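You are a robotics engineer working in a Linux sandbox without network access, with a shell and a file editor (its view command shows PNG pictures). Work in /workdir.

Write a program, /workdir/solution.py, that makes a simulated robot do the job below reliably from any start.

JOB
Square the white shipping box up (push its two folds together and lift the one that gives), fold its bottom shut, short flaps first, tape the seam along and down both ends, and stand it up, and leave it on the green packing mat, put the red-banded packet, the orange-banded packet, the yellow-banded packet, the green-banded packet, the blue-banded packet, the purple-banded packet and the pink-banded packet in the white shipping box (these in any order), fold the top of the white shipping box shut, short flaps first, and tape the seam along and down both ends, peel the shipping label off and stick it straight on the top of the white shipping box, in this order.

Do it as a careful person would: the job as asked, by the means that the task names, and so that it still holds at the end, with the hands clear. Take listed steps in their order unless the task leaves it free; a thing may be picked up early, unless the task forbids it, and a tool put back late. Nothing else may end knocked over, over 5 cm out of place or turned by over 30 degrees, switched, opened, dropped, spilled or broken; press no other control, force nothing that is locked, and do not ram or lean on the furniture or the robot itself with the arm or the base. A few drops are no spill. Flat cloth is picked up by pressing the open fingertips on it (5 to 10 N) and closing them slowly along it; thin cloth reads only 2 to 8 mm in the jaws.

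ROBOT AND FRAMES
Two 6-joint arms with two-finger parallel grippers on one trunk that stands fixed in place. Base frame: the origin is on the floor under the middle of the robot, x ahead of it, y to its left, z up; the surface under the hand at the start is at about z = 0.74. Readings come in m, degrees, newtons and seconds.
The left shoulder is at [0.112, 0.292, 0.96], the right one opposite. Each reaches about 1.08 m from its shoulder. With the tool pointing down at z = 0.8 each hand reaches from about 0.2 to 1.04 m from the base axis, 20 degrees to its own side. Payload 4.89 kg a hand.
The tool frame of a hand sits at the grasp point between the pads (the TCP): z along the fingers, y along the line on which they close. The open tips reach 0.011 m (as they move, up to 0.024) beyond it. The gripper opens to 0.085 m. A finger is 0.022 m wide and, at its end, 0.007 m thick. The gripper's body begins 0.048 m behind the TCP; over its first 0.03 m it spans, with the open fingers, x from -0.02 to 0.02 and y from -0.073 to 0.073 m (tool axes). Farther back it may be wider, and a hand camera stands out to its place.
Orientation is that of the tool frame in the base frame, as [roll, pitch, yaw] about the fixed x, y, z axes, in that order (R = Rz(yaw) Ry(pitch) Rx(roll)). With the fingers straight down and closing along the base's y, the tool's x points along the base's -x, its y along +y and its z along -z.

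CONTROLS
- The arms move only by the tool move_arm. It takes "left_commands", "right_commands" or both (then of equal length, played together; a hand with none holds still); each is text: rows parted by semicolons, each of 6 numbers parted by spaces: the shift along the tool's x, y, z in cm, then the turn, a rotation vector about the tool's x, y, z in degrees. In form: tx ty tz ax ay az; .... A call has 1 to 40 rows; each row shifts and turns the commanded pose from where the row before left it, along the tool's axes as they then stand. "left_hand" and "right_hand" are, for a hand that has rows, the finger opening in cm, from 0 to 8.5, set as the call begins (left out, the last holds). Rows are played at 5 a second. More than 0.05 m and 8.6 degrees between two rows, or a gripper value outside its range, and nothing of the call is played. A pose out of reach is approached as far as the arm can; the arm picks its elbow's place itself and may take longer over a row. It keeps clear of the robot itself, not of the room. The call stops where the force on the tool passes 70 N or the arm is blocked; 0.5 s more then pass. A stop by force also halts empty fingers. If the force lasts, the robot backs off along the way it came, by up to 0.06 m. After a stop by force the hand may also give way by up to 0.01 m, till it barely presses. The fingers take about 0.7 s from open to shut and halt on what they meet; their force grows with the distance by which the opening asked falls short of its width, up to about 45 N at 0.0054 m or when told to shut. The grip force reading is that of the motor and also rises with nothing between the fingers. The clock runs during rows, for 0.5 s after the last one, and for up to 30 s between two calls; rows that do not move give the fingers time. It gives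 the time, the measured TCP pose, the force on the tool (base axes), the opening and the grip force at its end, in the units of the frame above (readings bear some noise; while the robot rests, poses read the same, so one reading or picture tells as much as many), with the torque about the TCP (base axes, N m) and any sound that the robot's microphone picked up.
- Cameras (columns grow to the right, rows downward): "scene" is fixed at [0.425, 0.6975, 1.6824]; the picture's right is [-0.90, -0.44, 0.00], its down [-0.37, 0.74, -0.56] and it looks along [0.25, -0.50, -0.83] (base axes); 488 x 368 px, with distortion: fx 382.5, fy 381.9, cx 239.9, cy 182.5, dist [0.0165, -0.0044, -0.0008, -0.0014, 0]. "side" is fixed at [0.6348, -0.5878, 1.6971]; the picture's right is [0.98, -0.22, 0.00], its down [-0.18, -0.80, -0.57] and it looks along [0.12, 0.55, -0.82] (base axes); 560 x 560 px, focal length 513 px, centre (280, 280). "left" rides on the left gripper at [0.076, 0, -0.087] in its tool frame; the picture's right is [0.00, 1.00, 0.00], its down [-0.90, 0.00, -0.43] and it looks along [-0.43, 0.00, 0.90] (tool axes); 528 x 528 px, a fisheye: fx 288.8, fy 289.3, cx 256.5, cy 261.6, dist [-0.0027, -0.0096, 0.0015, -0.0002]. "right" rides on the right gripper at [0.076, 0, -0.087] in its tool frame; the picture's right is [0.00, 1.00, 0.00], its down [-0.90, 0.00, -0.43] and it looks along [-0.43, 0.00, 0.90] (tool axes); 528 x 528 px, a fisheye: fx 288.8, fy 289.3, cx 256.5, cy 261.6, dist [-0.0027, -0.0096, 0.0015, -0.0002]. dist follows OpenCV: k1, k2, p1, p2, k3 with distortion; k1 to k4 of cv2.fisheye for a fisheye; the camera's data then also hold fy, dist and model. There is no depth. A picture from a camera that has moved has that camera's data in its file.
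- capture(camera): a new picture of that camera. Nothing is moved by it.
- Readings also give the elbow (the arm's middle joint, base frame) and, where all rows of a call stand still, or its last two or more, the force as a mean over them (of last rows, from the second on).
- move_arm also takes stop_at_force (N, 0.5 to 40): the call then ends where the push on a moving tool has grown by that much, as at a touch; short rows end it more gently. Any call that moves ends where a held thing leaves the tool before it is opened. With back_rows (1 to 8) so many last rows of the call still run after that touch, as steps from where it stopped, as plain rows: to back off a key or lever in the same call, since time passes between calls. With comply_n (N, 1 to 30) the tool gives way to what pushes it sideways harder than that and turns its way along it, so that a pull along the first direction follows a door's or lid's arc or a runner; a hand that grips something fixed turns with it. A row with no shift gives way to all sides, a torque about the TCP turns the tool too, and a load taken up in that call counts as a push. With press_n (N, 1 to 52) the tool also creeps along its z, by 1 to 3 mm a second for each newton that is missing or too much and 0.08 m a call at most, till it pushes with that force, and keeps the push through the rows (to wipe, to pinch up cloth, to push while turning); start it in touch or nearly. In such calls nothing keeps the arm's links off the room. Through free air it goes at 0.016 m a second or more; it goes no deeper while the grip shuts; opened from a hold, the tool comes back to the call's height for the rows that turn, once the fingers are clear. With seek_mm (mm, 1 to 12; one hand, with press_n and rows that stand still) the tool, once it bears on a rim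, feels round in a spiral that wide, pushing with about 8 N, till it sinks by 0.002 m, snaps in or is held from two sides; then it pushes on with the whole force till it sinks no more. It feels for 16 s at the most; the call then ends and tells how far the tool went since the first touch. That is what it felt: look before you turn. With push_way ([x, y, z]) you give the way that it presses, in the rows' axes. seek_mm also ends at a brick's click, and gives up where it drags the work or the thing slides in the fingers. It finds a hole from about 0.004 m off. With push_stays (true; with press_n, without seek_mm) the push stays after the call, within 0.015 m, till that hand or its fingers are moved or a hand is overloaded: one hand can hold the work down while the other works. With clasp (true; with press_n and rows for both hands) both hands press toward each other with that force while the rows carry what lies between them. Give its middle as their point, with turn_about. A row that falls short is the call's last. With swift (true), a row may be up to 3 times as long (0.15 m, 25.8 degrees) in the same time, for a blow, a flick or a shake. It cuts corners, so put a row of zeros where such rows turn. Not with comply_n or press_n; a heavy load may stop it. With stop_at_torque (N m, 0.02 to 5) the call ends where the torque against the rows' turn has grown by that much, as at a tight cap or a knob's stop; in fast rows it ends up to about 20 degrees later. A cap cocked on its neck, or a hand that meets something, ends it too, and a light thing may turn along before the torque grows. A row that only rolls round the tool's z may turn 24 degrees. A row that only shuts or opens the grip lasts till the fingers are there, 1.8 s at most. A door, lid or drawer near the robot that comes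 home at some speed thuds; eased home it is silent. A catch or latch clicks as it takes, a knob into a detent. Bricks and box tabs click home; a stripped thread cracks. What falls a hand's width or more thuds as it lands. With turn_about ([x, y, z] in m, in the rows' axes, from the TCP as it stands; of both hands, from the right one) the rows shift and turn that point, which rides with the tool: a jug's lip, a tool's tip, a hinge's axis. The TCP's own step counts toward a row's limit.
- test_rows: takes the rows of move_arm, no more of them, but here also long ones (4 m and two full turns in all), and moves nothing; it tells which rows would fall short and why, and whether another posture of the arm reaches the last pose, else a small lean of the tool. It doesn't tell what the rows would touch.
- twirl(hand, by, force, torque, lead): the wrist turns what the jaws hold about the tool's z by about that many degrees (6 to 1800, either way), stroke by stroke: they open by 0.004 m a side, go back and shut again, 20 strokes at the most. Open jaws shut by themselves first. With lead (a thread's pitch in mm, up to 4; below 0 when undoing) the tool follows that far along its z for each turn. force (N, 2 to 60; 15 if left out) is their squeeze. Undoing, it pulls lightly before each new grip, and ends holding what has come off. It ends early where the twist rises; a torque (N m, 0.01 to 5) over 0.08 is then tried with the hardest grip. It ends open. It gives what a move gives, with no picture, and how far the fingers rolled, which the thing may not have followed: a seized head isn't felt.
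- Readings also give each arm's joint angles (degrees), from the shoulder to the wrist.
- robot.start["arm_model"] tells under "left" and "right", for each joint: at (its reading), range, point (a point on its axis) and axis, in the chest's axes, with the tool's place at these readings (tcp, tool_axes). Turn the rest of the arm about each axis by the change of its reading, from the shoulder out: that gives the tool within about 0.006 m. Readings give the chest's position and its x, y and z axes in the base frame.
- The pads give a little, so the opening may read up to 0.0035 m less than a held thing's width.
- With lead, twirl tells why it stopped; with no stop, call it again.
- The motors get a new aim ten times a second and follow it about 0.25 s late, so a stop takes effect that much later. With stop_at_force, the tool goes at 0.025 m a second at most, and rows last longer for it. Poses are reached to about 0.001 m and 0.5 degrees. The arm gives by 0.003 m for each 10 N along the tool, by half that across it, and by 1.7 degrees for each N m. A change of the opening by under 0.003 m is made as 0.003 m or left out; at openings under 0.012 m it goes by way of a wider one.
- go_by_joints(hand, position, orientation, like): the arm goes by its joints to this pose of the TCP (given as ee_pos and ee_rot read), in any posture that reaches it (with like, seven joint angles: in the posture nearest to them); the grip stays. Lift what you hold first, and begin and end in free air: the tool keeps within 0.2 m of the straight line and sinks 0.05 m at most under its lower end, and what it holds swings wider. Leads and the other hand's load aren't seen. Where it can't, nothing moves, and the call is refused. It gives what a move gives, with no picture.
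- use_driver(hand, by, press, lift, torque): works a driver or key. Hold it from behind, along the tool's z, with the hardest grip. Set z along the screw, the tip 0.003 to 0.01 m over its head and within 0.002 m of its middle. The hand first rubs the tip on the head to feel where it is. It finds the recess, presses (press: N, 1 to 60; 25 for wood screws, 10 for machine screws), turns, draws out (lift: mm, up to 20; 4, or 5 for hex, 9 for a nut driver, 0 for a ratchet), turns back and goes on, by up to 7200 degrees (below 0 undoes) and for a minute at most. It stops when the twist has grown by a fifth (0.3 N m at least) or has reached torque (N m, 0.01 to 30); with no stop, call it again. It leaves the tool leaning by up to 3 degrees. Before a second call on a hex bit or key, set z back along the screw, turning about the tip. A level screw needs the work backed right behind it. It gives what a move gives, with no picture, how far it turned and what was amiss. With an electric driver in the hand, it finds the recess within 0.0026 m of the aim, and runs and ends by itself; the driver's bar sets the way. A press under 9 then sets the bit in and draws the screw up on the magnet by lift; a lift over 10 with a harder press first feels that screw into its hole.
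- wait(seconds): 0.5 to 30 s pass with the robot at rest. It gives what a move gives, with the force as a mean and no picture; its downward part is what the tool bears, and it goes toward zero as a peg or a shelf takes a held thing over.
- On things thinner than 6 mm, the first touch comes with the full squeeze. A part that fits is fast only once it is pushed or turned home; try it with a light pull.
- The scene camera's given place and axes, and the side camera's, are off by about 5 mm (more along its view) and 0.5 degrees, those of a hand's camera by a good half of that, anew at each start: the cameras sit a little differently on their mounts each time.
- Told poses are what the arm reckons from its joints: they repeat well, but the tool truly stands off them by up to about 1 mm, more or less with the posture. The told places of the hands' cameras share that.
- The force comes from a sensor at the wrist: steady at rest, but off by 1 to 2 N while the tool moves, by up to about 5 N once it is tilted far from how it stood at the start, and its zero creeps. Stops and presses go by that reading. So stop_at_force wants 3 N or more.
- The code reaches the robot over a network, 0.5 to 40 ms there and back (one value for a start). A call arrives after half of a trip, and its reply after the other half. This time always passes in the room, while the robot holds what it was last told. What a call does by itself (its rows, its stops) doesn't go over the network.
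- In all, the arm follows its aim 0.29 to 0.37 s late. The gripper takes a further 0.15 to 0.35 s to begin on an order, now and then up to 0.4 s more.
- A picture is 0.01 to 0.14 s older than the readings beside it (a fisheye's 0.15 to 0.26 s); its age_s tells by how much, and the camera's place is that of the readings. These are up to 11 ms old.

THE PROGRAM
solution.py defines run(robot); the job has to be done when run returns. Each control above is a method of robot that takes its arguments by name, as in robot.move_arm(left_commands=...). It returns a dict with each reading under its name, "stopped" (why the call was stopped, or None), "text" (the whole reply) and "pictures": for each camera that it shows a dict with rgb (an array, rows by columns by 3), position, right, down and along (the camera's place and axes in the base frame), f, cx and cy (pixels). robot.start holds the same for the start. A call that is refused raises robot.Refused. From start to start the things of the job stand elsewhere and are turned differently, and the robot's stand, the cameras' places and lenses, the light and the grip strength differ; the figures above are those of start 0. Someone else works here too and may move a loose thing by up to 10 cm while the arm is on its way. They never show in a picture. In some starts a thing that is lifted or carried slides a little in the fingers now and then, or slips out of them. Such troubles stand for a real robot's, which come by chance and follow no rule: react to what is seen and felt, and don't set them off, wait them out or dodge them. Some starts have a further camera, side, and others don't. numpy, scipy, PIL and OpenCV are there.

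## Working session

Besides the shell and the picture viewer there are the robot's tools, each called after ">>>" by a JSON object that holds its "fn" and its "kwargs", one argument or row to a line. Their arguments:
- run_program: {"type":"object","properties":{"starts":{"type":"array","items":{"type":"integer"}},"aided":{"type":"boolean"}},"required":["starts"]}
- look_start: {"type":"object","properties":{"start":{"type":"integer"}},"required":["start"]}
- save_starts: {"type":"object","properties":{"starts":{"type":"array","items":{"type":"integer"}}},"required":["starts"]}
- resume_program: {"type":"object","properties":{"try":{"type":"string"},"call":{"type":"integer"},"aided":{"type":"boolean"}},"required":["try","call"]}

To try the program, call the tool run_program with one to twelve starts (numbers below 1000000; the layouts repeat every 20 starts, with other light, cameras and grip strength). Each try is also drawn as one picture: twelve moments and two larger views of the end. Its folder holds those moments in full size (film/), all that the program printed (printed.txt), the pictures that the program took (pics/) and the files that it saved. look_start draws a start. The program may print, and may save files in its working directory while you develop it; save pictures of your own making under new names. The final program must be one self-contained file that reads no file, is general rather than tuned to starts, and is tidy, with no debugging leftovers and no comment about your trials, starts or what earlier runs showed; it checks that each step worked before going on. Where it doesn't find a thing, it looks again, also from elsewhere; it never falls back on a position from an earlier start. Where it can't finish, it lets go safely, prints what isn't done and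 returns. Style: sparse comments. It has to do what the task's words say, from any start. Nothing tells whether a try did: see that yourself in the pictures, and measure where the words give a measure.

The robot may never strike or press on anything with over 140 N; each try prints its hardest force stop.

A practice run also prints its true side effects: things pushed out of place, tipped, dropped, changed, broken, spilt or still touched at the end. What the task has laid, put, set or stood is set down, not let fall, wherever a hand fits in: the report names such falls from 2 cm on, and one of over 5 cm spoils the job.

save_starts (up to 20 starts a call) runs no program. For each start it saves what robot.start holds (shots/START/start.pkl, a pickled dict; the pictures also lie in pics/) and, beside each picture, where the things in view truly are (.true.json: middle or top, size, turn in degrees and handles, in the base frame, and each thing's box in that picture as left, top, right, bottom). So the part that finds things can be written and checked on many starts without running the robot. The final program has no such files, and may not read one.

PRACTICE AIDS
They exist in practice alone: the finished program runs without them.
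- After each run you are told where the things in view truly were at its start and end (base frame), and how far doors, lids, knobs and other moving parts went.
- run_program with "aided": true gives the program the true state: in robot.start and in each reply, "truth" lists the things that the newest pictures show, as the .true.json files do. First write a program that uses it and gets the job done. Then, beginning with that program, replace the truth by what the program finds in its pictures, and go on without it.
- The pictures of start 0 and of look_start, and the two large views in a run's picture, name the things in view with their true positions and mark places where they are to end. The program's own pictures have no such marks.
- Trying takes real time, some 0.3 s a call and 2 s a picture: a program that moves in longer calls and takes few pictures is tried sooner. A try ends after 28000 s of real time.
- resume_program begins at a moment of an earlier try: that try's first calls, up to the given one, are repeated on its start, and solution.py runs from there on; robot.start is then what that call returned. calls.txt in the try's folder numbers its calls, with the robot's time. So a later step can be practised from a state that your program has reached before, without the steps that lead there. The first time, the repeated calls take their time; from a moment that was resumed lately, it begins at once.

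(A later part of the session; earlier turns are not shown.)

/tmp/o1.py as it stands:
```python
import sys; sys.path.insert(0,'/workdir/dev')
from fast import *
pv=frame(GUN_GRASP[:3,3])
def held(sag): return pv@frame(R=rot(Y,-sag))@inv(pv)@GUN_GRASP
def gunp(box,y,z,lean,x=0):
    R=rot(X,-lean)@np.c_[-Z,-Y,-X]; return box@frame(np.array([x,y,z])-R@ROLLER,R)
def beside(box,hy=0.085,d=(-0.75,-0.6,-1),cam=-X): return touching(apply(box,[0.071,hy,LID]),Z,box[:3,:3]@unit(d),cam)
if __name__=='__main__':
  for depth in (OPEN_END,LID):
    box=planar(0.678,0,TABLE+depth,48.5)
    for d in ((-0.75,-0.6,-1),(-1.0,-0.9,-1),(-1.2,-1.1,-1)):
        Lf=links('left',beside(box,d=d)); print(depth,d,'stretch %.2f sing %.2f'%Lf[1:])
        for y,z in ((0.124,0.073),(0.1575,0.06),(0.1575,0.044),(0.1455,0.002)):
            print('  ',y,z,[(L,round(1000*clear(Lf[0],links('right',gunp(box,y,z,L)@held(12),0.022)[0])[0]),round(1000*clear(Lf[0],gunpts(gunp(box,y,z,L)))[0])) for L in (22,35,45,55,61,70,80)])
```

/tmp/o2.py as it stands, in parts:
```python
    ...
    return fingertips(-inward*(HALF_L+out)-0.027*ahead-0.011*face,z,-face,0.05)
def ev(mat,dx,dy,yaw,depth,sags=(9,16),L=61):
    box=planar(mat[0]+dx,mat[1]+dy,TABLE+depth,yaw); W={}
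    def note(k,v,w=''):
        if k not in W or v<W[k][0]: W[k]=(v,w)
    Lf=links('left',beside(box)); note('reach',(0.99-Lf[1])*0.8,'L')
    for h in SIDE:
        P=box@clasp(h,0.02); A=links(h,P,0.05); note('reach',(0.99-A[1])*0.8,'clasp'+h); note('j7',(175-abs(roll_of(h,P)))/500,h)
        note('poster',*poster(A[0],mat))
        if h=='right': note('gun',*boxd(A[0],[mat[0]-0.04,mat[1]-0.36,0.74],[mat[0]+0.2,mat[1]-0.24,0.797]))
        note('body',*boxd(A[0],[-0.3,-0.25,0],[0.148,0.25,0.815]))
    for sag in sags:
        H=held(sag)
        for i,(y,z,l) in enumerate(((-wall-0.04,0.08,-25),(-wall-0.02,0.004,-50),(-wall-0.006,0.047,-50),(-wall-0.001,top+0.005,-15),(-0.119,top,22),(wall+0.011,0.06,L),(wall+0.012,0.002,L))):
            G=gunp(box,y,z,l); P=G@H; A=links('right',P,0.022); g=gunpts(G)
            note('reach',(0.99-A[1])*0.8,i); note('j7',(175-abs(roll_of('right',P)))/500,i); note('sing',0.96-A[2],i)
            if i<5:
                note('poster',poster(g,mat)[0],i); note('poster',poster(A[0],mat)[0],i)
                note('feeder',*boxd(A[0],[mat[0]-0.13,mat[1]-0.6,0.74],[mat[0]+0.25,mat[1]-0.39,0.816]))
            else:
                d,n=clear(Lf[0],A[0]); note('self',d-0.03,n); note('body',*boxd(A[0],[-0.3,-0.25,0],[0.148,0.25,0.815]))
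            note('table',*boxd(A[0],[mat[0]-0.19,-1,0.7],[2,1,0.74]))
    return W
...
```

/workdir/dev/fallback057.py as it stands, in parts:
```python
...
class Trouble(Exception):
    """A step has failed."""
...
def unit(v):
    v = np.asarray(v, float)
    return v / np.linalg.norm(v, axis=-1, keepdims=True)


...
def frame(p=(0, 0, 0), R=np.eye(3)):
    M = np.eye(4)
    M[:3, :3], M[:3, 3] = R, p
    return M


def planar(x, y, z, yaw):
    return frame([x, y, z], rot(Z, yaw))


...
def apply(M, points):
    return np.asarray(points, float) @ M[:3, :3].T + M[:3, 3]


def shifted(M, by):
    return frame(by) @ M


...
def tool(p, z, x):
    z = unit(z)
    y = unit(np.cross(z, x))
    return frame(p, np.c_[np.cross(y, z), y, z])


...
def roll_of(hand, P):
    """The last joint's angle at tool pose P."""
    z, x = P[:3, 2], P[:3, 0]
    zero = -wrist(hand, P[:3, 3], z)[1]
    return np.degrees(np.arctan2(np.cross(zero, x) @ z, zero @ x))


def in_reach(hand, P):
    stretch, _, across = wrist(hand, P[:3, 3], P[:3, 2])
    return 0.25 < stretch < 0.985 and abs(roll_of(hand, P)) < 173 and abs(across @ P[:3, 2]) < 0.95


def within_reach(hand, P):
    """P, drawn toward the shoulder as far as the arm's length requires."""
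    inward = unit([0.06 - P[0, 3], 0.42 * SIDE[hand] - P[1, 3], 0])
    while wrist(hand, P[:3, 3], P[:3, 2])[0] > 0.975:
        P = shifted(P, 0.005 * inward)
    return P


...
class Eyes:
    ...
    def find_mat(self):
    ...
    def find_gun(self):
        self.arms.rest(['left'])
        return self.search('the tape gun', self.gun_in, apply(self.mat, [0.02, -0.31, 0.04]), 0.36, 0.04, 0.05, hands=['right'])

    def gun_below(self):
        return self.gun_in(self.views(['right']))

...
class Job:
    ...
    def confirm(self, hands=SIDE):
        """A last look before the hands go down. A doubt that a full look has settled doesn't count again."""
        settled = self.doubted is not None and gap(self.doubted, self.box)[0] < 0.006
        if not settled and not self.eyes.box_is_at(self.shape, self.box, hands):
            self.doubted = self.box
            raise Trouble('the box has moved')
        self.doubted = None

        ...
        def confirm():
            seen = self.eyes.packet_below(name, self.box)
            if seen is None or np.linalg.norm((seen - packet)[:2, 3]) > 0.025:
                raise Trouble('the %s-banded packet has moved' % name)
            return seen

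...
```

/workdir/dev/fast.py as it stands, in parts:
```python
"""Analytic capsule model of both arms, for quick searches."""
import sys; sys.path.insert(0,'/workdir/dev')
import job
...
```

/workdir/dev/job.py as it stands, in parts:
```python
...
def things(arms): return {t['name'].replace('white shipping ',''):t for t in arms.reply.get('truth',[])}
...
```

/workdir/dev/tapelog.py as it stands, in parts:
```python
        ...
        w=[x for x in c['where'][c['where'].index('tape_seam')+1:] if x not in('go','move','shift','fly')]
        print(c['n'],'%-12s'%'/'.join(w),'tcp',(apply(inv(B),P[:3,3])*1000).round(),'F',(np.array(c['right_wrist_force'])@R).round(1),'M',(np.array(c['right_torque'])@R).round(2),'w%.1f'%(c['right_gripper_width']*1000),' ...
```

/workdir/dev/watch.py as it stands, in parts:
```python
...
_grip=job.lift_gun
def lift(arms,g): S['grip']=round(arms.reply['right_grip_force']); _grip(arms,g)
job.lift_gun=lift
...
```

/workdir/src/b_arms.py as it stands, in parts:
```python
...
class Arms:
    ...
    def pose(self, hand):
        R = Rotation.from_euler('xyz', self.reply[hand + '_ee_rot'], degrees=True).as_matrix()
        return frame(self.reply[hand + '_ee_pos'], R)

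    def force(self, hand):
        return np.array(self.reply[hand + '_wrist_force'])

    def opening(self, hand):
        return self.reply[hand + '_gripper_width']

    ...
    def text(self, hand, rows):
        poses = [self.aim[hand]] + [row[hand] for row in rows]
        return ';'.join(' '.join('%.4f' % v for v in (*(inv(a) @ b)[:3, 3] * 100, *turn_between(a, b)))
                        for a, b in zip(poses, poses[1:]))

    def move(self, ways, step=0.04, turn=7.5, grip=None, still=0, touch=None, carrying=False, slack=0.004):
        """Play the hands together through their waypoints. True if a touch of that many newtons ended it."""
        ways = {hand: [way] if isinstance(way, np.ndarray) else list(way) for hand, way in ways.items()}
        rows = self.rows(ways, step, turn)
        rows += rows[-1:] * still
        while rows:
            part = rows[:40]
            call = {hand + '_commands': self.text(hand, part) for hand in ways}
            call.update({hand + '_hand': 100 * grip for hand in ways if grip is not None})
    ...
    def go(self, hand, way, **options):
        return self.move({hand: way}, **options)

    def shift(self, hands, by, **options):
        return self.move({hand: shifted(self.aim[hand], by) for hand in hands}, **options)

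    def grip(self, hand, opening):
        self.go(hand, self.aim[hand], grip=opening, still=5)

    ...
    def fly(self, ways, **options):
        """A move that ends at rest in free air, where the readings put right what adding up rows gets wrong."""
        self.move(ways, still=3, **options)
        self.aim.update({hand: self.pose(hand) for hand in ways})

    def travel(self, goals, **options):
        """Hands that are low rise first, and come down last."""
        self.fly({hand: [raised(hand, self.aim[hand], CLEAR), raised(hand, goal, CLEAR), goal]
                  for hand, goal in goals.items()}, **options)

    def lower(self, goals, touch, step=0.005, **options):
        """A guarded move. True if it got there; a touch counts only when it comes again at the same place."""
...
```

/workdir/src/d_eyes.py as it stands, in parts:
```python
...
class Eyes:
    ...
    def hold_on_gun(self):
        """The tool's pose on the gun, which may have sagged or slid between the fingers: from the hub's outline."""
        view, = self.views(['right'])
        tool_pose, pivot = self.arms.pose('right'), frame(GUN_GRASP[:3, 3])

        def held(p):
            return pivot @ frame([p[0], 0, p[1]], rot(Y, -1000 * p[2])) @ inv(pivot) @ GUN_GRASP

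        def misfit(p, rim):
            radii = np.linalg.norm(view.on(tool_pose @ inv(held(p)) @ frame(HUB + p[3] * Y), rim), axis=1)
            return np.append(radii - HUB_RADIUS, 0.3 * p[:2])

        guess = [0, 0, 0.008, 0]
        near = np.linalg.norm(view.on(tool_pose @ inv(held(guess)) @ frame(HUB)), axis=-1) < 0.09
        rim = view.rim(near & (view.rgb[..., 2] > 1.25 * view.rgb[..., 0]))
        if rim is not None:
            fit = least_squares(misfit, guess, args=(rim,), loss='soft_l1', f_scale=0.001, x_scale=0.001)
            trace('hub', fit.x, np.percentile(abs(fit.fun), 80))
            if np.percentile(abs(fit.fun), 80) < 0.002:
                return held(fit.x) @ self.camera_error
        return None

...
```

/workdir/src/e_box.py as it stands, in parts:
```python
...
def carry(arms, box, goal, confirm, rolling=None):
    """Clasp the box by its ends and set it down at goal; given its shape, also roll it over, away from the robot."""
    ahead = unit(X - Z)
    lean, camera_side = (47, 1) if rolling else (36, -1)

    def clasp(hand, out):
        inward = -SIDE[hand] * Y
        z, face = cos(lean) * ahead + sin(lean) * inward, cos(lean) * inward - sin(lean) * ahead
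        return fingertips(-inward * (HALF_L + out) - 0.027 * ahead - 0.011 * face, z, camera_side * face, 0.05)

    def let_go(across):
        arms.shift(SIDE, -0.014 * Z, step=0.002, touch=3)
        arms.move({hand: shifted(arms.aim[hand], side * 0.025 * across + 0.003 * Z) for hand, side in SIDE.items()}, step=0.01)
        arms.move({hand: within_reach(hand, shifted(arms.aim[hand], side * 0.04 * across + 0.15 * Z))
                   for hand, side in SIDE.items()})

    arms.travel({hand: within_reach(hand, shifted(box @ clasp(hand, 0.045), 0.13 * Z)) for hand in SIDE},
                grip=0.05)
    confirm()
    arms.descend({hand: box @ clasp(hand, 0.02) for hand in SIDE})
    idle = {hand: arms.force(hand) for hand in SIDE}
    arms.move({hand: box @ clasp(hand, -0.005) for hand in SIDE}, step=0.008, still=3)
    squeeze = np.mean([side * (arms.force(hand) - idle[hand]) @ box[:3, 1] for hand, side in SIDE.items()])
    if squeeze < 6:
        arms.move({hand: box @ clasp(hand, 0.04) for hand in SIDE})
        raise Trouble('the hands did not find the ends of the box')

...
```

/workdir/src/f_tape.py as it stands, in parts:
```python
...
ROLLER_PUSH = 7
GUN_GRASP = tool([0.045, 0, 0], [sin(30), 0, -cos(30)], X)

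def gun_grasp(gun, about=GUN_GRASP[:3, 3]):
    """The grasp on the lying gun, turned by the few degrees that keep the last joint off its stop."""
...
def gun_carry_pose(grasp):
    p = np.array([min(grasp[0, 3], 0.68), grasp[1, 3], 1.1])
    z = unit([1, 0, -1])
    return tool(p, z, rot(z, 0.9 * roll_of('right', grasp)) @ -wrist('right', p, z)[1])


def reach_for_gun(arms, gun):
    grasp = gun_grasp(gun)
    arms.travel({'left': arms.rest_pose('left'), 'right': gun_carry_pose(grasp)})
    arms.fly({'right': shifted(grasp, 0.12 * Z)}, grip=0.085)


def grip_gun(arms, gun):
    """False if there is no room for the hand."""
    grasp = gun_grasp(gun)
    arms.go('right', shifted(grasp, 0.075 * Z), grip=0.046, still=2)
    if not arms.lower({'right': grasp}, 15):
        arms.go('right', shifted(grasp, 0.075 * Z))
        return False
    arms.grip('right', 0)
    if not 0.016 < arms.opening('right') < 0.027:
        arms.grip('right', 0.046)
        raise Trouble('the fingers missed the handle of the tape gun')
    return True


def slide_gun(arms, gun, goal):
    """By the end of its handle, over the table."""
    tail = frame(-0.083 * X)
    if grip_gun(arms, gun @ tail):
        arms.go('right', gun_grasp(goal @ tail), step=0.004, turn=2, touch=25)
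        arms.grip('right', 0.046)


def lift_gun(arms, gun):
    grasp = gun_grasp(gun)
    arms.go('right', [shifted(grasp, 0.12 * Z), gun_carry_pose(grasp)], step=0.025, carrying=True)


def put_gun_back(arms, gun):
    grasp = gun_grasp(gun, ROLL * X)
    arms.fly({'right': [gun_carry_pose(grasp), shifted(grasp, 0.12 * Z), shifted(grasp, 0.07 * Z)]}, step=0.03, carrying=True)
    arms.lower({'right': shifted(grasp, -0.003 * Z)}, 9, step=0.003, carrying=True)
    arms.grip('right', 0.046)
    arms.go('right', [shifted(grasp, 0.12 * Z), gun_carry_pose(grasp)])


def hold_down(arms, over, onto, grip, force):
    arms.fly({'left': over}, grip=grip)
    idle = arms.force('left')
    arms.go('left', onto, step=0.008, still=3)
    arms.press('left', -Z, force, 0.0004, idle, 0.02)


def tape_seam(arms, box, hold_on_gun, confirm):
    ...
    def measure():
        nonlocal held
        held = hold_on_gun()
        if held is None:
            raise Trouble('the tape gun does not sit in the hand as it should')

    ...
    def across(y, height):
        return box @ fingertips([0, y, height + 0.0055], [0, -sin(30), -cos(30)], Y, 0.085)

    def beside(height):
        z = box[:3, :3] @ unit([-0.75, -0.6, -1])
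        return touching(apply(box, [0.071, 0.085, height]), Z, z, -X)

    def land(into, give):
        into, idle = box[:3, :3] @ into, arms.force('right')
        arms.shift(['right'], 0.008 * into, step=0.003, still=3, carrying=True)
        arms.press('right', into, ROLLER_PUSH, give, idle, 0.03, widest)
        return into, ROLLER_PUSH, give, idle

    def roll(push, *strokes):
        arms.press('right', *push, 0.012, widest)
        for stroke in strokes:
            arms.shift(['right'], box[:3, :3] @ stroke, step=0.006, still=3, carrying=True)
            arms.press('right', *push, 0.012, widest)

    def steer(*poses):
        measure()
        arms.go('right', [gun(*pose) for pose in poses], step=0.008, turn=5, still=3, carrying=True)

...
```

>>> {"fn": "run_program", "kwargs": {
  "starts": [114,111],
  "aided": true
}}

```text
start 114: the program ran to its end; ended at 194 s after 70 calls; force stops 0; side effects: none; picture: runs/059_start114/film.png
truly, at the start (base frame, m): white shipping box middle [0.723, 0.077, 0.742], turned -78.0 degrees; green packing mat top [0.798, 0.0, 0.74], turned 90.0 degrees; red-banded packet middle [0.678, 0.309, 0.75], turned -45.0 degrees; white shipping box inside top [0.679, 0.068, 0.828], turned -78.0 degrees; orange-banded packet middle [0.773, 0.311, 0.75], turned -96.0 degrees; yellow-banded packet middle [0.839, 0.3, 0.75], turned -89.0 degrees; green-banded packet middle [0.973, 0.303, 0.75], turned -106.0 degrees; blue-banded packet middle [0.669, 0.434, 0.75], turned 144.0 degrees; purple-banded packet middle [0.78, 0.428, 0.75], turned -102.0 degrees; pink-banded packet middle [1.01, 0.414, 0.75], turned 16.0 degrees; shipping label middle [0.97, -0.459, 0.815], turned -97.0 degrees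; white shipping box back bottom flap middle [0.665, -0.108, 0.752], turned to 0.0 degrees (shut 90.0, open 0.0); white shipping box right bottom flap middle [0.677, -0.152, 0.745], turned to -0.0 degrees (shut 90.0, open 0.0); white shipping box back wall middle [0.757, -0.09, 0.752], turned to 178.0 degrees (shut 90.0, open 0.0); white shipping box front bottom flap middle [0.631, 0.058, 0.742], turned to 0.0 degrees (shut 90.0, open 0.0); white shipping box right wall middle [0.766, -0.134, 0.745], turned to 2.0 degrees (shut 90.0, open 0.0)
truly, at the end (base frame, m): green packing mat top [0.798, 0.0, 0.74], turned 90.0 degrees; red-banded packet middle [0.678, 0.309, 0.75], turned -45.0 degrees; white shipping box inside top [0.679, 0.068, 0.828], turned -78.0 degrees; orange-banded packet middle [0.773, 0.311, 0.75], turned -96.0 degrees; yellow-banded packet middle [0.839, 0.3, 0.75], turned -89.0 degrees; green-banded packet middle [0.973, 0.303, 0.75], turned -106.0 degrees; blue-banded packet middle [0.669, 0.434, 0.75], turned 144.0 degrees; purple-banded packet middle [0.78, 0.428, 0.75], turned -102.0 degrees; pink-banded packet middle [1.01, 0.414, 0.75], turned 16.0 degrees; shipping label middle [0.97, -0.459, 0.815], turned -97.0 degrees; white shipping box right bottom flap middle [0.677, -0.152, 0.745], turned to -0.0 degrees (shut 90.0, open 0.0); blue tape gun middle [0.889, -0.296, 0.769], turned 6.0 degrees; white shipping box back bottom flap middle [0.665, -0.108, 0.752], turned to 0.0 degrees (shut 90.0, open 0.0); white shipping box right wall middle [0.766, -0.134, 0.745], turned to 2.0 degrees (shut 90.0, open 0.0); white shipping box back wall middle [0.757, -0.09, 0.752], turned to 178.0 degrees (shut 90.0, open 0.0); white shipping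 box right top flap middle [0.854, -0.116, 0.745], turned to -0.0 degrees (shut 90.0, open 0.0)
truly, parts that move: white shipping box back bottom flap turns from 90 (shut) to 0 (open) degrees: 0 at the start, 0 to 0 on the way, 0 at the end; white shipping box right bottom flap turns from 90 (shut) to 0 (open) degrees: -0 at the start, -0 to -0 on the way, -0 at the end; white shipping box back wall turns from 90 (shut) to 0 (open) degrees: 178 at the start, 178 to 178 on the way, 178 at the end; white shipping box front bottom flap turns from 90 (shut) to 0 (open) degrees: 0 at the start, 0 to 0 on the way, 0 at the end; white shipping box right wall turns from 90 (shut) to 0 (open) degrees: 2 at the start, 2 to 2 on the way, 2 at the end; white shipping box left wall turns from 90 (shut) to 0 (open) degrees: 2 at the start, 2 to 2 on the way, 2 at the end; white shipping box left bottom flap turns from 90 (shut) to 0 (open) degrees: 0 at the start, 0 to 0 on the way, 0 at the end; white shipping box back top flap turns from 90 (shut) to 0 (open) degrees: 0 at the start, 0 to 0 on the way, 0 at the end
1 {'stopped': None, 'text': 'every row is in reach', 'every row is in reach': ''}
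12 {'stopped': None, 'text': 'right hand would fall short: row 4, 5, 6, 7, 8, 9, 10, 11, 12 (row 4: joint 3 at its end (1 is at the shoulder); short by 0.026 m and 0.0 degrees; no clear posture reaches the last pose from here)', 'right hand would fall short': 'row 4, 5, 6, 7, 8, 9, 10, 11, 12 (row 4: joint 3 at its end (1 is at the shoulder); short by 0.026 m and 0.0 degrees; no clear posture reaches the last pose from here)'}
9 {'stopped': None, 'text': 'right hand would fall short: row 5, 6, 7, 8, 9 (row 5: the arm would meet the other arm; short by 0.03 m and 0.0 degrees; no clear posture reaches the last pose from here)', 'right hand would fall short': 'row 5, 6, 7, 8, 9 (row 5: the arm would meet the other arm; short by 0.03 m and 0.0 degrees; no clear posture reaches the last pose from here)'}
grip 30 0.045 True 21.4
gripped t=30.6 tilt 30.0 [ 40. -17.  25.] 0
up0.005 t=31.5 tilt 30.9 [ 40. -18.  25.] 1
up0.015 t=32.4 tilt 34.7 [ 40. -18.  28.] 4
up0.030 t=33.5 tilt 39.5 [ 39. -18.  31.] 9
up0.060 t=34.8 tilt 41.6 [ 39. -17.  32.] 11
wait t=38.3 tilt 41.6 [ 39. -17.  32.] 11
wait t=41.8 tilt 41.6 [ 39. -17.  32.] 11
wait t=45.3 tilt 41.6 [ 39. -17.  32.] 11
carry t=48.9 tilt 41.3 [ 39. -17.  32.] 17
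grip 30 0.053 True 22.0
gripped t=95.5 tilt 29.8 [ 34. -18.  21.] 0
up0.005 t=96.4 tilt 29.8 [ 34. -18.  21.] 1
up0.015 t=97.3 tilt 30.6 [ 34. -18.  22.] 1
up0.030 t=98.4 tilt 30.7 [ 34. -18.  22.] 1
up0.060 t=99.7 tilt 30.7 [ 34. -17.  22.] 1
wait t=103.2 tilt 30.7 [ 34. -17.  22.] 1
wait t=106.7 tilt 30.7 [ 34. -17.  22.] 1
wait t=110.2 tilt 30.7 [ 34. -17.  22.] 1
carry t=113.7 tilt 30.8 [ 34. -17.  23.] 20
grip 40 0.045 True 22.0
gripped t=157.6 tilt 40.2 [ 36. -18.  31.] 0
up0.005 t=158.5 tilt 41.0 [ 35. -18.  32.] 1
up0.015 t=159.7 tilt 44.3 [ 35. -17.  34.] 4
up0.030 t=160.8 tilt 43.8 [ 35. -18.  34.] 4
up0.060 t=162.1 tilt 43.8 [ 35. -17.  34.] 4
wait t=165.6 tilt 43.8 [ 35. -17.  34.] 4
wait t=169.1 tilt 43.8 [ 35. -17.  34.] 4
wait t=172.6 tilt 43.8 [ 35. -17.  34.] 4
carry t=176.2 tilt 43.7 [ 35. -18.  33.] 16

start 111: the program ran to its end; ended at 160 s after 70 calls; force stops 0; side effects: none; picture: runs/059_start111/film.png
truly, at the start (base frame, m): white shipping box middle [0.691, 0.095, 0.742], turned -87.0 degrees; green packing mat top [0.748, 0.0, 0.74], turned 90.0 degrees; red-banded packet middle [0.609, 0.362, 0.75], turned 85.0 degrees; white shipping box inside top [0.646, 0.093, 0.828], turned -87.0 degrees; orange-banded packet middle [0.701, 0.297, 0.75], turned -75.0 degrees; yellow-banded packet middle [0.803, 0.314, 0.75], turned -69.0 degrees; green-banded packet middle [0.934, 0.348, 0.75], turned -158.0 degrees; blue-banded packet middle [0.677, 0.419, 0.75], turned -93.0 degrees; purple-banded packet middle [0.764, 0.494, 0.75], turned 114.0 degrees; pink-banded packet middle [0.883, 0.503, 0.75], turned -137.0 degrees; shipping label middle [0.83, -0.463, 0.815], turned -119.0 degrees; white shipping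 box back bottom flap middle [0.605, -0.079, 0.752], turned to 0.0 degrees (shut 90.0, open 0.0); white shipping box right bottom flap middle [0.61, -0.123, 0.745], turned to -0.0 degrees (shut 90.0, open 0.0); white shipping box front bottom flap middle [0.597, 0.091, 0.742], turned to 0.0 degrees (shut 90.0, open 0.0); white shipping box back wall middle [0.698, -0.074, 0.752], turned to 178.0 degrees (shut 90.0, open 0.0); white shipping box left bottom flap middle [0.599, 0.136, 0.749], turned to 0.0 degrees (shut 90.0, open 0.0)
truly, at the end (base frame, m): white shipping box middle [0.691, 0.095, 0.742], turned -87.0 degrees; green packing mat top [0.748, 0.0, 0.74], turned 90.0 degrees; red-banded packet middle [0.609, 0.362, 0.75], turned 85.0 degrees; white shipping box inside top [0.646, 0.093, 0.828], turned -87.0 degrees; orange-banded packet middle [0.701, 0.297, 0.75], turned -75.0 degrees; yellow-banded packet middle [0.803, 0.314, 0.75], turned -69.0 degrees; green-banded packet middle [0.934, 0.348, 0.75], turned -158.0 degrees; blue-banded packet middle [0.677, 0.419, 0.75], turned -93.0 degrees; purple-banded packet middle [0.764, 0.494, 0.75], turned 114.0 degrees; pink-banded packet middle [0.883, 0.503, 0.75], turned -137.0 degrees; shipping label middle [0.83, -0.463, 0.815], turned -119.0 degrees; blue tape gun middle [0.742, -0.274, 0.769], turned -9.0 degrees; white shipping box right wall middle [0.7, -0.12, 0.745], turned to 2.0 degrees (shut 90.0, open 0.0); white shipping box right bottom flap middle [0.61, -0.123, 0.745], turned to -0.0 degrees (shut 90.0, open 0.0); white shipping box back wall middle [0.698, -0.074, 0.752], turned to 178.0 degrees (shut 90.0, open 0.0); white shipping box back bottom flap middle [0.605, -0.079, 0.752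], turned to 0.0 degrees (shut 90.0, open 0.0)
truly, parts that move: white shipping box back bottom flap turns from 90 (shut) to 0 (open) degrees: 0 at the start, 0 to 0 on the way, 0 at the end; white shipping box right bottom flap turns from 90 (shut) to 0 (open) degrees: -0 at the start, -0 to -0 on the way, -0 at the end; white shipping box front bottom flap turns from 90 (shut) to 0 (open) degrees: 0 at the start, 0 to 0 on the way, 0 at the end; white shipping box back wall turns from 90 (shut) to 0 (open) degrees: 178 at the start, 178 to 178 on the way, 178 at the end; white shipping box left bottom flap turns from 90 (shut) to 0 (open) degrees: 0 at the start, 0 to 0 on the way, 0 at the end; white shipping box left wall turns from 90 (shut) to 0 (open) degrees: 2 at the start, 2 to 2 on the way, 2 at the end; white shipping box right wall turns from 90 (shut) to 0 (open) degrees: 2 at the start, 2 to 2 on the way, 2 at the end; white shipping box left top flap turns from 90 (shut) to 0 (open) degrees: 0 at the start, 0 to 0 on the way, 0 at the end
1 {'stopped': None, 'text': 'every row is in reach', 'every row is in reach': ''}
12 {'stopped': None, 'text': 'right hand would fall short: row 4, 5, 6, 7, 8, 9, 10, 11, 12 (row 4: joint 3 at its end (1 is at the shoulder); short by 0.026 m and 0.0 degrees; no clear posture reaches the last pose from here)', 'right hand would fall short': 'row 4, 5, 6, 7, 8, 9, 10, 11, 12 (row 4: joint 3 at its end (1 is at the shoulder); short by 0.026 m and 0.0 degrees; no clear posture reaches the last pose from here)'}
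9 {'stopped': None, 'text': 'right hand would fall short: row 5, 6, 7, 8, 9 (row 5: the arm would meet the other arm; short by 0.03 m and 0.0 degrees; no clear posture reaches the last pose from here)', 'right hand would fall short': 'row 5, 6, 7, 8, 9 (row 5: the arm would meet the other arm; short by 0.03 m and 0.0 degrees; no clear posture reaches the last pose from here)'}
grip 30 0.045 True 42.5
gripped t=25.4 tilt 29.8 [ 38. -17.  22.] 0
up0.005 t=26.3 tilt 30.0 [ 39. -17.  23.] 0
up0.015 t=27.1 tilt 30.0 [ 29. -17.  36.] 0
up0.030 t=28.2 tilt 30.0 [ 29. -17.  36.] 1
up0.060 t=29.4 tilt 30.4 [ 29. -16.  36.] 0
wait t=33.0 tilt 30.4 [ 29. -16.  36.] 0
wait t=36.5 tilt 30.4 [ 29. -16.  36.] 0
wait t=40.0 tilt 30.4 [ 29. -16.  36.] 0
carry t=43.1 tilt 30.1 [ 30. -16.  36.] 21
grip 30 0.053 True 42.7
gripped t=76.5 tilt 29.7 [ 34. -17.  21.] 0
up0.005 t=77.3 tilt 29.8 [ 33. -17.  21.] 0
up0.015 t=78.2 tilt 29.9 [ 34. -17.  21.] 0
up0.030 t=79.2 tilt 29.9 [ 34. -16.  22.] 0
up0.060 t=80.5 tilt 29.3 [ 35. -17.  21.] 0
wait t=84.0 tilt 29.9 [ 34. -17.  22.] 0
wait t=87.5 tilt 29.9 [ 34. -17.  22.] 0
wait t=91.0 tilt 29.9 [ 34. -17.  22.] 0
carry t=94.1 tilt 33.2 [ 34. -17.  24.] 19
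grip 40 0.045 True 42.4
gripped t=127.5 tilt 39.9 [ 34. -16.  30.] 0
up0.005 t=128.4 tilt 40.0 [ 34. -17.  30.] 0
up0.015 t=129.4 tilt 39.9 [ 34. -17.  30.] 0
up0.030 t=130.5 tilt 39.9 [ 34. -16.  29.] 0
up0.060 t=131.7 tilt 39.9 [ 34. -16.  30.] 0
wait t=135.2 tilt 39.9 [ 34. -16.  30.] 0
wait t=138.8 tilt 39.9 [ 34. -16.  30.] 0
wait t=142.3 tilt 39.9 [ 34. -16.  30.] 0
carry t=145.3 tilt 40.2 [ 34. -16.  30.] 18
```

```bash
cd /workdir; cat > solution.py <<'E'
import sys; sys.path.insert(0,'/workdir/dev')
import job
from job import *
def run(robot):
    J=Job(robot); a=J.arms; J.eyes.find_mat()
    def state(tag):
        t=things(a).get('blue tape gun')
        if t:
            P=a.pose('right'); c=apply(inv(P),t['centre']); h=apply(inv(P),t['handles'][0]); d=c-h; tl=np.degrees(np.arctan2(d[2],d[0]))
            print(tag,'tilt %.1f'%tl,'x %.1f z %.1f'%(91-1000*(c[0]*cos(tl)+c[2]*sin(tl)),1000*(c[2]*cos(tl)-c[0]*sin(tl))))
    gun=J.eyes.find_gun(); reach_for_gun(a,gun); gun=J.eyes.gun_below()
    box=planar(0.72,0,TABLE+0.01,40)
    for tilt,x,z,pry in ((30,0.058,0,0),(30,0.062,0,0),(30,0.066,0,0),(36,0.062,0,0),(30,0.05,0,0),(30,0.055,0,1),(37,0.055,0,1),(30,0.055,-0.003,1)):
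        job.GUN_GRASP[:]=tool([x,0,z],[sin(tilt),0,-cos(tilt)],X)
        a.fly({'right':shifted(gun_grasp(gun),0.12*Z)},grip=0.085); gun=J.eyes.gun_below()
        ok=grip_gun(a,gun); print('grip',tilt,x,z,ok,a.reply['right_grip_force'])
        if not ok: continue
        state(' gripped'); g=gun_grasp(gun)
        if not pry and x>0.056: a.grip('right',0.046); continue
        lift_gun(a,gun); state(' lifted')
        if pry:
            def gp(y,z,lean):
                R=rot(X,-lean)@np.c_[-Z,-Y,-X]; return box@frame(np.array([0,y,z])-R@ROLLER,R)@GUN_GRASP
            a.fly({'right':gp(-0.05,0.15,0)}); a.fly({'right':gp(-0.05,0.03,50)})
            F0,M0=a.force('right'),np.array(a.reply['right_torque']); o=[]
            a.go('right',gp(-0.05,0.012,50),step=0.004,touch=3)
            for i in range(12):
                a.shift(['right'],-0.002*Z,still=3); o.append('%.1f/%.2f/%.1f'%((a.force('right')-F0)[2],(a.reply['right_torque']-M0)@box[:3,0],a.opening('right')*1000))
                if a.opening('right')>0.026: break
            print(' ',' '.join(o)); a.fly({'right':[gp(-0.05,0.06,50),gp(-0.05,0.15,0)]}); state(' after')
        put_gun_back(a,gun)
E
```

```text
(no output)
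```

>>> {"fn": "run_program", "kwargs": {
  "starts": [114],
  "aided": true
}}

```text
start 114: the program ran to its end; ended at 177 s after 83 calls; force stops 0; side effects: none; picture: runs/060_start114/film.png
truly, at the start (base frame, m): white shipping box middle [0.723, 0.077, 0.742], turned -78.0 degrees; green packing mat top [0.798, 0.0, 0.74], turned 90.0 degrees; red-banded packet middle [0.678, 0.309, 0.75], turned -45.0 degrees; white shipping box inside top [0.679, 0.068, 0.828], turned -78.0 degrees; orange-banded packet middle [0.773, 0.311, 0.75], turned -96.0 degrees; yellow-banded packet middle [0.839, 0.3, 0.75], turned -89.0 degrees; green-banded packet middle [0.973, 0.303, 0.75], turned -106.0 degrees; blue-banded packet middle [0.669, 0.434, 0.75], turned 144.0 degrees; purple-banded packet middle [0.78, 0.428, 0.75], turned -102.0 degrees; pink-banded packet middle [1.01, 0.414, 0.75], turned 16.0 degrees; shipping label middle [0.97, -0.459, 0.815], turned -97.0 degrees; white shipping box back bottom flap middle [0.665, -0.108, 0.752], turned to 0.0 degrees (shut 90.0, open 0.0); white shipping box right bottom flap middle [0.677, -0.152, 0.745], turned to -0.0 degrees (shut 90.0, open 0.0); white shipping box back wall middle [0.757, -0.09, 0.752], turned to 178.0 degrees (shut 90.0, open 0.0); white shipping box front bottom flap middle [0.631, 0.058, 0.742], turned to 0.0 degrees (shut 90.0, open 0.0); white shipping box right wall middle [0.766, -0.134, 0.745], turned to 2.0 degrees (shut 90.0, open 0.0)
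truly, at the end (base frame, m): green packing mat top [0.798, 0.0, 0.74], turned 90.0 degrees; red-banded packet middle [0.678, 0.309, 0.75], turned -45.0 degrees; white shipping box inside top [0.679, 0.068, 0.828], turned -78.0 degrees; orange-banded packet middle [0.773, 0.311, 0.75], turned -96.0 degrees; yellow-banded packet middle [0.839, 0.3, 0.75], turned -89.0 degrees; green-banded packet middle [0.973, 0.303, 0.75], turned -106.0 degrees; blue-banded packet middle [0.669, 0.434, 0.75], turned 144.0 degrees; purple-banded packet middle [0.78, 0.428, 0.75], turned -102.0 degrees; pink-banded packet middle [1.01, 0.414, 0.75], turned 16.0 degrees; shipping label middle [0.97, -0.459, 0.815], turned -97.0 degrees; blue tape gun middle [0.907, -0.281, 0.769], turned 7.0 degrees; white shipping box right top flap middle [0.854, -0.116, 0.745], turned to 0.0 degrees (shut 90.0, open 0.0); label feeder middle [0.993, -0.462, 0.777], turned -97.0 degrees; white shipping box right wall middle [0.766, -0.134, 0.745], turned to 2.0 degrees (shut 90.0, open 0.0); white shipping box back top flap middle [0.849, -0.071, 0.752], turned to 0.0 degrees (shut 90.0, open 0.0); white shipping box back wall middle [0.757, -0.09, 0.752], turned to 178.0 degrees (shut 90.0, open 0.0)
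truly, parts that move: white shipping box back bottom flap turns from 90 (shut) to 0 (open) degrees: 0 at the start, 0 to 0 on the way, 0 at the end; white shipping box right bottom flap turns from 90 (shut) to 0 (open) degrees: -0 at the start, -0 to -0 on the way, 0 at the end; white shipping box back wall turns from 90 (shut) to 0 (open) degrees: 178 at the start, 178 to 178 on the way, 178 at the end; white shipping box front bottom flap turns from 90 (shut) to 0 (open) degrees: 0 at the start, 0 to 0 on the way, -0 at the end; white shipping box right wall turns from 90 (shut) to 0 (open) degrees: 2 at the start, 2 to 2 on the way, 2 at the end; white shipping box left wall turns from 90 (shut) to 0 (open) degrees: 2 at the start, 2 to 2 on the way, 2 at the end; white shipping box left bottom flap turns from 90 (shut) to 0 (open) degrees: 0 at the start, 0 to 0 on the way, 0 at the end; white shipping box back top flap turns from 90 (shut) to 0 (open) degrees: 0 at the start, 0 to 0 on the way, 0 at the end
grip 30 0.058 0 True 21.8
 gripped tilt 30.0 x 55.0 z 1.5
grip 30 0.062 0 False 0.0
grip 30 0.066 0 False 0.1
grip 36 0.062 0 False 0.0
grip 30 0.05 0 True 21.7
 gripped tilt 29.7 x 48.9 z 0.9
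 lifted tilt 31.0 x 48.0 z 0.4
grip 30 0.055 0 True 22.1
 gripped tilt 29.5 x 52.3 z 1.8
 lifted tilt 34.3 x 50.7 z 1.5
  3.1/-0.33/22.1 5.4/-0.62/22.1 7.3/-0.73/22.1 8.2/-0.85/22.1 9.6/-0.92/22.3 10.2/-0.96/22.8 10.2/-0.98/23.2 9.9/-1.04/23.2 9.6/-1.11/23.7 9.6/-1.20/23.7 11.2/-1.28/23.9 11.5/-1.33/23.9
 after tilt 37.7 x 43.8 z 0.8
grip 37 0.055 0 False 0.2
grip 30 0.055 -0.003 False 0.1
```

```bash
cd /workdir; python3 - <<'E'
def sub(f,a,b):
    s=open(f).read(); assert s.count(a)==1,(f,a,s.count(a)); open(f,'w').write(s.replace(a,b))
f='src/b_arms.py'
sub(f,'''    def move(self, ways,''','''    def can_reach(self, hand, way):
        rows = self.rows({hand: way}, 0.05, 8.5)
        return 'short' not in self.robot.test_rows(**{hand + '_commands': self.text(hand, rows)})['text']

    def move(self, ways,''')
f='src/f_tape.py'
sub(f,"tool([0.045, 0, 0]","tool([0.052, 0, 0]")
sub(f,'''    """False if there is no room for the hand."""
    grasp = gun_grasp(gun)
    arms.go('right', shifted(grasp, 0.075 * Z), grip=0.046, still=2)
    if not arms.lower({'right': grasp}, 15):
        arms.go('right', shifted(grasp, 0.075 * Z))
        return False
    arms.grip('right', 0)
''','''    """The fingers move up against the roll, near the gun's centre of weight. False if there is no room for the hand."""
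    behind = shifted(gun_grasp(gun), -0.01 * gun[:3, 0])
    arms.go('right', shifted(behind, 0.075 * Z), grip=0.046, still=2)
    if not arms.lower({'right': behind}, 15):
        arms.go('right', shifted(behind, 0.075 * Z))
        return False
    arms.shift(['right'], 0.014 * gun[:3, 0], step=0.004, still=2)
    arms.grip('right', 0)
''')
sub(f,"tail = frame(-0.083 * X)","tail = frame(-0.093 * X)")
sub(f,'''    arms.grip('right', 0.046)
    arms.go('right', [shifted(grasp, 0.12 * Z), gun_carry_pose(grasp)])
''','''    arms.grip('right', 0.046)
    behind = shifted(grasp, -0.01 * gun[:3, 0])
    arms.go('right', [shifted(behind, 0.006 * Z), shifted(behind, 0.12 * Z), gun_carry_pose(grasp)])
''')
s=open(f).read()
i=s.index("    def steer(*poses):")
s=s[:i]+'''    def steer(poses):
        arms.go('right', [gun(*pose) for pose in poses], step=0.008, turn=5, still=3, carrying=True)

    def up_to_wall(lean):
        return [(-wall - 0.016, 0.02, lean), (-wall - 0.009, 0.004, lean)]

    def round_corner(lean):
        return [(0.124, top + 0.007, 22), (0.124, top + 0.009, lean), (wall + 0.004, top + 0.005, lean),
                (wall + 0.011, top - 0.004, lean)]

    def flattest(way, leans):
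        """The flatter the gun meets a wall, the less it pries at the fingers."""
        for lean in leans:
            poses = [gun(*pose) for pose in way(lean) + [(way(lean)[-1][0], 0.002, lean)]]
            if arms.can_reach('right', poses) and in_reach('right', poses[-1]):
                return lean
        raise Trouble('an end of the box is out of reach of the tape gun')

    wall, top = HALF_L + ROLLER_RADIUS, LID + ROLLER_RADIUS
    widest = arms.opening('right') + 0.0015
    arms.fly({'right': gun(-wall - 0.03, 0.08, -25)}, step=0.03, carrying=True)
    arms.travel({'left': across(0.1, 0.19)}, grip=0.085)
    confirm()
    hold_down(arms, across(0.1, 0.12), across(0.1, LID - 0.006), 0.085, 26)
    measure()
    lean = flattest(up_to_wall, (-50, -46, -42, -38))
    steer(up_to_wall(lean))
    roll(land(Y, 0.001), 0.021 * Z, 0.021 * Z)
    measure()
    steer([(-wall - 0.006, 0.047, lean), (-wall - 0.006, 0.06, -35), (-wall - 0.001, top + 0.005, -15),
           (-HALF_L, top + 0.008, 8), (-0.119, top + 0.007, 22)])
    push = land(-Z, 0.0005)
    roll(push, 0.027 * Y, 0.028 * Y)
    arms.go('left', [across(0.1, LID + 0.01), across(0.12, 0.11)], step=0.012)
    hold_down(arms, [beside(0.12), beside(0.07)], beside(LID - 0.003), 0, 24)
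    roll(push, *[0.038 * Y] * 5)
    measure()
    lean = flattest(round_corner, (66, 62, 58, 54, 50))
    steer(round_corner(lean))
    if not arms.lower({'right': gun(wall + 0.011, 0.044, lean)}, 5, still=3, carrying=True):
        raise Trouble('the roller caught on the edge of the box')
    roll(land(-Y, 0.001), -0.021 * Z, -0.021 * Z)
    steer([(wall + 0.01, 0.002, lean), (wall + 0.016, 0.002, 45)])
    arms.go('right', [gun(wall + 0.04, 0.04, 42), gun(wall + 0.01, 0.12, 38, -0.01),
                      gun(0.05, 0.14, 30, -0.04), gun(-0.14, 0.14, 0, -0.02)], step=0.03, carrying=True)
    arms.go('left', [beside(LID + 0.01), shifted(beside(0.13), 0.08 * Y)], step=0.015)

'''
open(f,'w').write(s)
sub('src/d_eyes.py',"guess = [0, 0, 0.008, 0]","guess = [0, 0, 0.004, 0]")
f='src/e_box.py'
sub(f,'''    ahead = unit(X - Z)
    lean, camera_side = (47, 1) if rolling else (36, -1)

    def clasp(hand, out):
        inward = -SIDE[hand] * Y
''','''    lean, camera_side = (47, 1) if rolling else (36, -1)

    def clasp(hand, out):
        ahead, inward = rot(Y, pitch) @ X, -SIDE[hand] * Y
''')
sub(f,'''    arms.travel({hand: within_reach(hand, shifted(box @ clasp(hand, 0.045), 0.13 * Z)) for hand in SIDE},
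                grip=0.05)
''','''    # Steeper hands reach a box that stands more askew.
    for pitch in (45,) if rolling else (45, 55, 65, 75, 45):
        grasps = [(hand, M @ clasp(hand, 0.03)) for hand in SIDE for M in (box, goal)]
        if all(in_reach(hand, P) and abs(roll_of(hand, P)) < 168 for hand, P in grasps):
            break
    arms.travel({hand: within_reach(hand, shifted(box @ clasp(hand, 0.045), 0.13 * Z)) for hand in SIDE},
                grip=0.05)
''')
E
sed -i 's/sags=(9,16),L=61/sags=(0,8),L=62/; s/(-wall-0.04,0.08,-25),(-wall-0.02,0.004,-50),(-wall-0.006,0.047,-50)/(-wall-0.03,0.08,-25),(-wall-0.016,0.012,-46),(-wall-0.006,0.047,-46)/' /tmp/o2.py; python3 /tmp/o2.py
```

```text
(0.698, 0.1) -1 dx-0.08 dy-0.070 yaw58 j7=1(right,3b) poster=2(1,3t) body=11(w1,3t) gun=-1(kn,-3t) sing=23(1,3b)
(0.698, 0.1) -2 dx-0.08 dy-0.035 yaw55 j7=17(right,3b) poster=3(1,3t) body=11(w1,3t) gun=-1(kn,-3t) self=-22(up/w2,-3b)
(0.698, 0.1) -10 dx-0.08 dy0.000 yaw61 j7=10(right,3b) poster=-10(1,3t) body=11(w1,3t) self=-10(up/w2,-3b)
(0.698, 0.1) -13 dx-0.04 dy0.040 yaw28 reach=-13(5,-3b) gun=22(cam,-3t) self=-33(up/w1,3b)
(0.698, 0) -5 dx-0.04 dy-0.070 yaw49 j7=-1(right,3b) poster=24(1,3t) body=22(w1,3t) gun=-5(fin,-3t) sing=23(1,3b)
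(0.698, 0) -1 dx-0.04 dy-0.035 yaw40 gun=-1(kn,-3t) self=-20(up/w3,-3b)
(0.698, 0) 10 dx-0.08 dy0.000 yaw49 j7=16(right,3b) poster=19(1,3t) body=12(w1,3t) gun=12(kn,-3t) self=-10(up/w2,-3b)
(0.698, 0) 3 dx-0.08 dy0.040 yaw55 j7=11(right,3b) poster=3(1,3t) body=11(w1,3t) self=-1(up/w2,-3b)
(0.698, -0.1) -1 dx-0.08 dy-0.070 yaw58 j7=10(right,-3b) poster=2(1,3t) body=10(w1,3t) gun=-1(kn,-3t)
(0.698, -0.1) -1 dx-0.04 dy-0.035 yaw31 gun=-1(kn,-3t) self=-10(up/w3,-3b)
(0.698, -0.1) 5 dx-0.04 dy0.000 yaw43 j7=6(right,3b) poster=5(1,3t) gun=6(kn,-3t) sing=24(1,3b)
(0.698, -0.1) 15 dx-0.06 dy0.040 yaw43 j7=15(right,3b) poster=20(1,3t) body=18(w1,3t) self=7(up/w2,-3b)
(0.748, 0.05) -3 dx-0.06 dy-0.070 yaw55 reach=16(1,3b) j7=-3(right,3b) poster=6(1,3t) gun=-1(fin,-3t) sing=23(1,3b)
(0.748, 0.05) -1 dx-0.08 dy-0.035 yaw55 j7=5(right,3b) poster=3(1,3t) body=24(w1,3t) gun=-1(kn,-3t) sing=24(1,3b)
(0.748, 0.05) 4 dx-0.08 dy0.000 yaw52 j7=21(right,3b) poster=11(1,3t) gun=16(kn,-3t) self=-16(up/w2,-3b)
(0.748, 0.05) -4 dx-0.08 dy0.040 yaw58 reach=10(1,3b) j7=14(right,3b) poster=-4(1,3t) body=24(w1,3t) self=-9(up/w2,-3b)
(0.748, -0.1) -1 dx-0.08 dy-0.070 yaw55 reach=9(1,3b) j7=2(right,-3b) poster=17(1,3t) body=23(w1,3t) gun=-1(fin,-3t)
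(0.748, -0.1) -1 dx-0.04 dy-0.035 yaw31 gun=-1(kn,-3t) self=-20(up/w2,-3b)
(0.748, -0.1) 6 dx-0.06 dy0.000 yaw43 j7=7(right,3b) poster=21(1,3t) gun=6(kn,-3t) sing=25(1,3b)
(0.748, -0.1) 17 dx-0.06 dy0.040 yaw43 j7=17(right,3b) poster=20(1,3t) self=12(up/w2,-3b)
(0.798, 0.05) -3 dx-0.08 dy-0.070 yaw52 reach=9(1,3b) j7=5(right,3b) gun=-3(fin,-3t) sing=24(1,3b)
(0.798, 0.05) -1 dx-0.04 dy-0.035 yaw43 gun=-1(kn,-3t) self=-17(up/w3,-3b)
(0.798, 0.05) 9 dx-0.08 dy0.000 yaw52 reach=9(1,3b) j7=20(right,3b) poster=11(1,3t) gun=16(kn,-3t) self=3(up/w3,-3b)
(0.798, 0.05) -4 dx-0.08 dy0.040 yaw52 reach=6(1,3b) poster=11(1,3t) self=-24(up/w3,-3b)
(0.798, -0.05) -4 dx-0.08 dy-0.070 yaw52 reach=-4(1,3b) j7=-4(right,3b) gun=-3(fin,-3t) sing=22(1,-3b)
(0.798, -0.05) -1 dx-0.04 dy-0.035 yaw37 gun=-1(kn,-3t) self=-12(up/w2,-3b)
(0.798, -0.05) 9 dx-0.06 dy0.000 yaw46 j7=13(right,3b) poster=10(1,3t) gun=9(kn,-3t)
(0.798, -0.05) 22 dx-0.08 dy0.040 yaw46 j7=22(right,3b) self=4(up/w2,-3b)
(0.848, 0.05) -7 dx-0.08 dy-0.070 yaw46 reach=5(1,3b) j7=21(right,3b) gun=-7(fin,-3t) self=19(up/w2,-3b)
(0.848, 0.05) -1 dx-0.06 dy-0.035 yaw43 reach=7(1,3b) gun=-1(kn,-3t) self=-16(up/w2,-3b)
(0.848, 0.05) 2 dx-0.08 dy0.000 yaw46 reach=4(1,3b) gun=9(kn,-3t) self=-18(up/w3,-3b)
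(0.848, 0.05) -14 dx-0.08 dy0.040 yaw46 reach=-0(1,3b) self=-34(up/w3,-3b)
```

```bash
cd /workdir && cat > /tmp/o4.py <<'E'
import sys; sys.path.insert(0,'/workdir/dev'); sys.path.insert(0,'/tmp')
from o2 import *
for mat in [(0.698,0.1),(0.698,0.05),(0.698,0),(0.698,-0.1),(0.748,0.05),(0.748,0),(0.748,-0.05),(0.748,-0.1),(0.798,0.05),(0.798,0),(0.798,-0.05),(0.848,0.05)]:
    x,y=mat; dx,dy=-0.07-0.15*max(0,x-0.75),np.clip(-y,-0.07,0.04); yaw0=44-62*(x+dx-0.75)+100*(y+dy)
    o=[]
    for d in (-6,-3,0,3,6):
        b,t=ev(mat,dx,dy,yaw0+d,OPEN_END),ev(mat,dx,dy,yaw0+d,LID)
        o.append('%+d: r%3.0f s%3.0f p%3.0f b%3.0f g%3.0f'%(d,*[1000*min(b[k][0],t[k][0],0.099) for k in('reach','self','poster','body','gun')]))
    print(mat,'%.0f'%yaw0,' | '.join(o))
E
python3 /tmp/o4.py
```

```text
(0.698, 0.1) 55 -6: r 99 s-15 p 57 b 14 g -4 | -3: r 99 s  6 p 43 b 13 g -1 | +0: r 99 s 29 p 28 b 12 g -1 | +3: r 79 s 52 p 13 b 11 g -1 | +6: r 56 s 60 p -2 b 11 g -1
(0.698, 0.05) 52 -6: r 99 s-10 p 58 b 16 g -1 | -3: r 99 s 10 p 43 b 14 g -1 | +0: r 99 s 32 p 28 b 12 g -1 | +3: r 99 s 55 p 14 b 12 g -1 | +6: r 78 s 59 p -1 b 11 g -1
(0.698, 0) 52 -6: r 99 s-10 p 32 b 16 g 12 | -3: r 99 s 10 p 21 b 14 g 15 | +0: r 99 s 32 p 12 b 12 g 20 | +3: r 99 s 55 p  3 b 12 g 25 | +6: r 78 s 59 p -5 b 11 g 30
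(0.698, -0.1) 46 -6: r 99 s  1 p 50 b 23 g 30 | -3: r 99 s 19 p 40 b 18 g 35 | +0: r 99 s 39 p 30 b 15 g 41 | +3: r 99 s 60 p 20 b 13 g 48 | +6: r 99 s 59 p 12 b 12 g 56
(0.748, 0.05) 48 -6: r 99 s-11 p 73 b 50 g -1 | -3: r 99 s  5 p 58 b 44 g -1 | +0: r 97 s 22 p 44 b 40 g -1 | +3: r 75 s 42 p 29 b 36 g -1 | +6: r 53 s 59 p 14 b 33 g -1
(0.748, 0) 48 -6: r 99 s-11 p 45 b 50 g  8 | -3: r 99 s  5 p 32 b 44 g 11 | +0: r 97 s 22 p 21 b 40 g 15 | +3: r 75 s 42 p 12 b 36 g 20 | +6: r 53 s 59 p  4 b 33 g 25
(0.748, -0.05) 47 -6: r 99 s-10 p 44 b 52 g 33 | -3: r 99 s  7 p 34 b 46 g 39 | +0: r 99 s 24 p 24 b 41 g 45 | +3: r 82 s 43 p 15 b 37 g 53 | +6: r 60 s 59 p  6 b 34 g 60
(0.748, -0.1) 42 -6: r 99 s -8 p 62 b 65 g 27 | -3: r 99 s  8 p 51 b 57 g 30 | +0: r 99 s 27 p 40 b 50 g 35 | +3: r 99 s 47 p 30 b 44 g 41 | +6: r 93 s 60 p 21 b 39 g 48
(0.798, 0.05) 46 -6: r 99 s-16 p 90 b 89 g -1 | -3: r 96 s -2 p 76 b 86 g -1 | +0: r 75 s 15 p 61 b 79 g -1 | +3: r 53 s 34 p 47 b 73 g -1 | +6: r 31 s 55 p 32 b 68 g -1
(0.798, 0) 46 -6: r 99 s-16 p 63 b 89 g  6 | -3: r 96 s -2 p 49 b 86 g  9 | +0: r 75 s 15 p 37 b 79 g 12 | +3: r 53 s 34 p 26 b 73 g 16 | +6: r 31 s 55 p 17 b 68 g 20
(0.798, -0.05) 45 -6: r 99 s-16 p 59 b 89 g 29 | -3: r 99 s -2 p 49 b 88 g 34 | +0: r 82 s 15 p 39 b 81 g 39 | +3: r 60 s 34 p 29 b 75 g 46 | +6: r 38 s 55 p 20 b 70 g 54
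(0.848, 0.05) 43 -6: r 94 s-21 p 99 b 89 g -2 | -3: r 73 s -9 p 93 b 89 g -1 | +0: r 52 s  7 p 79 b 89 g -1 | +3: r 31 s 24 p 64 b 89 g -1 | +6: r  9 s 42 p 50 b 89 g -1
```

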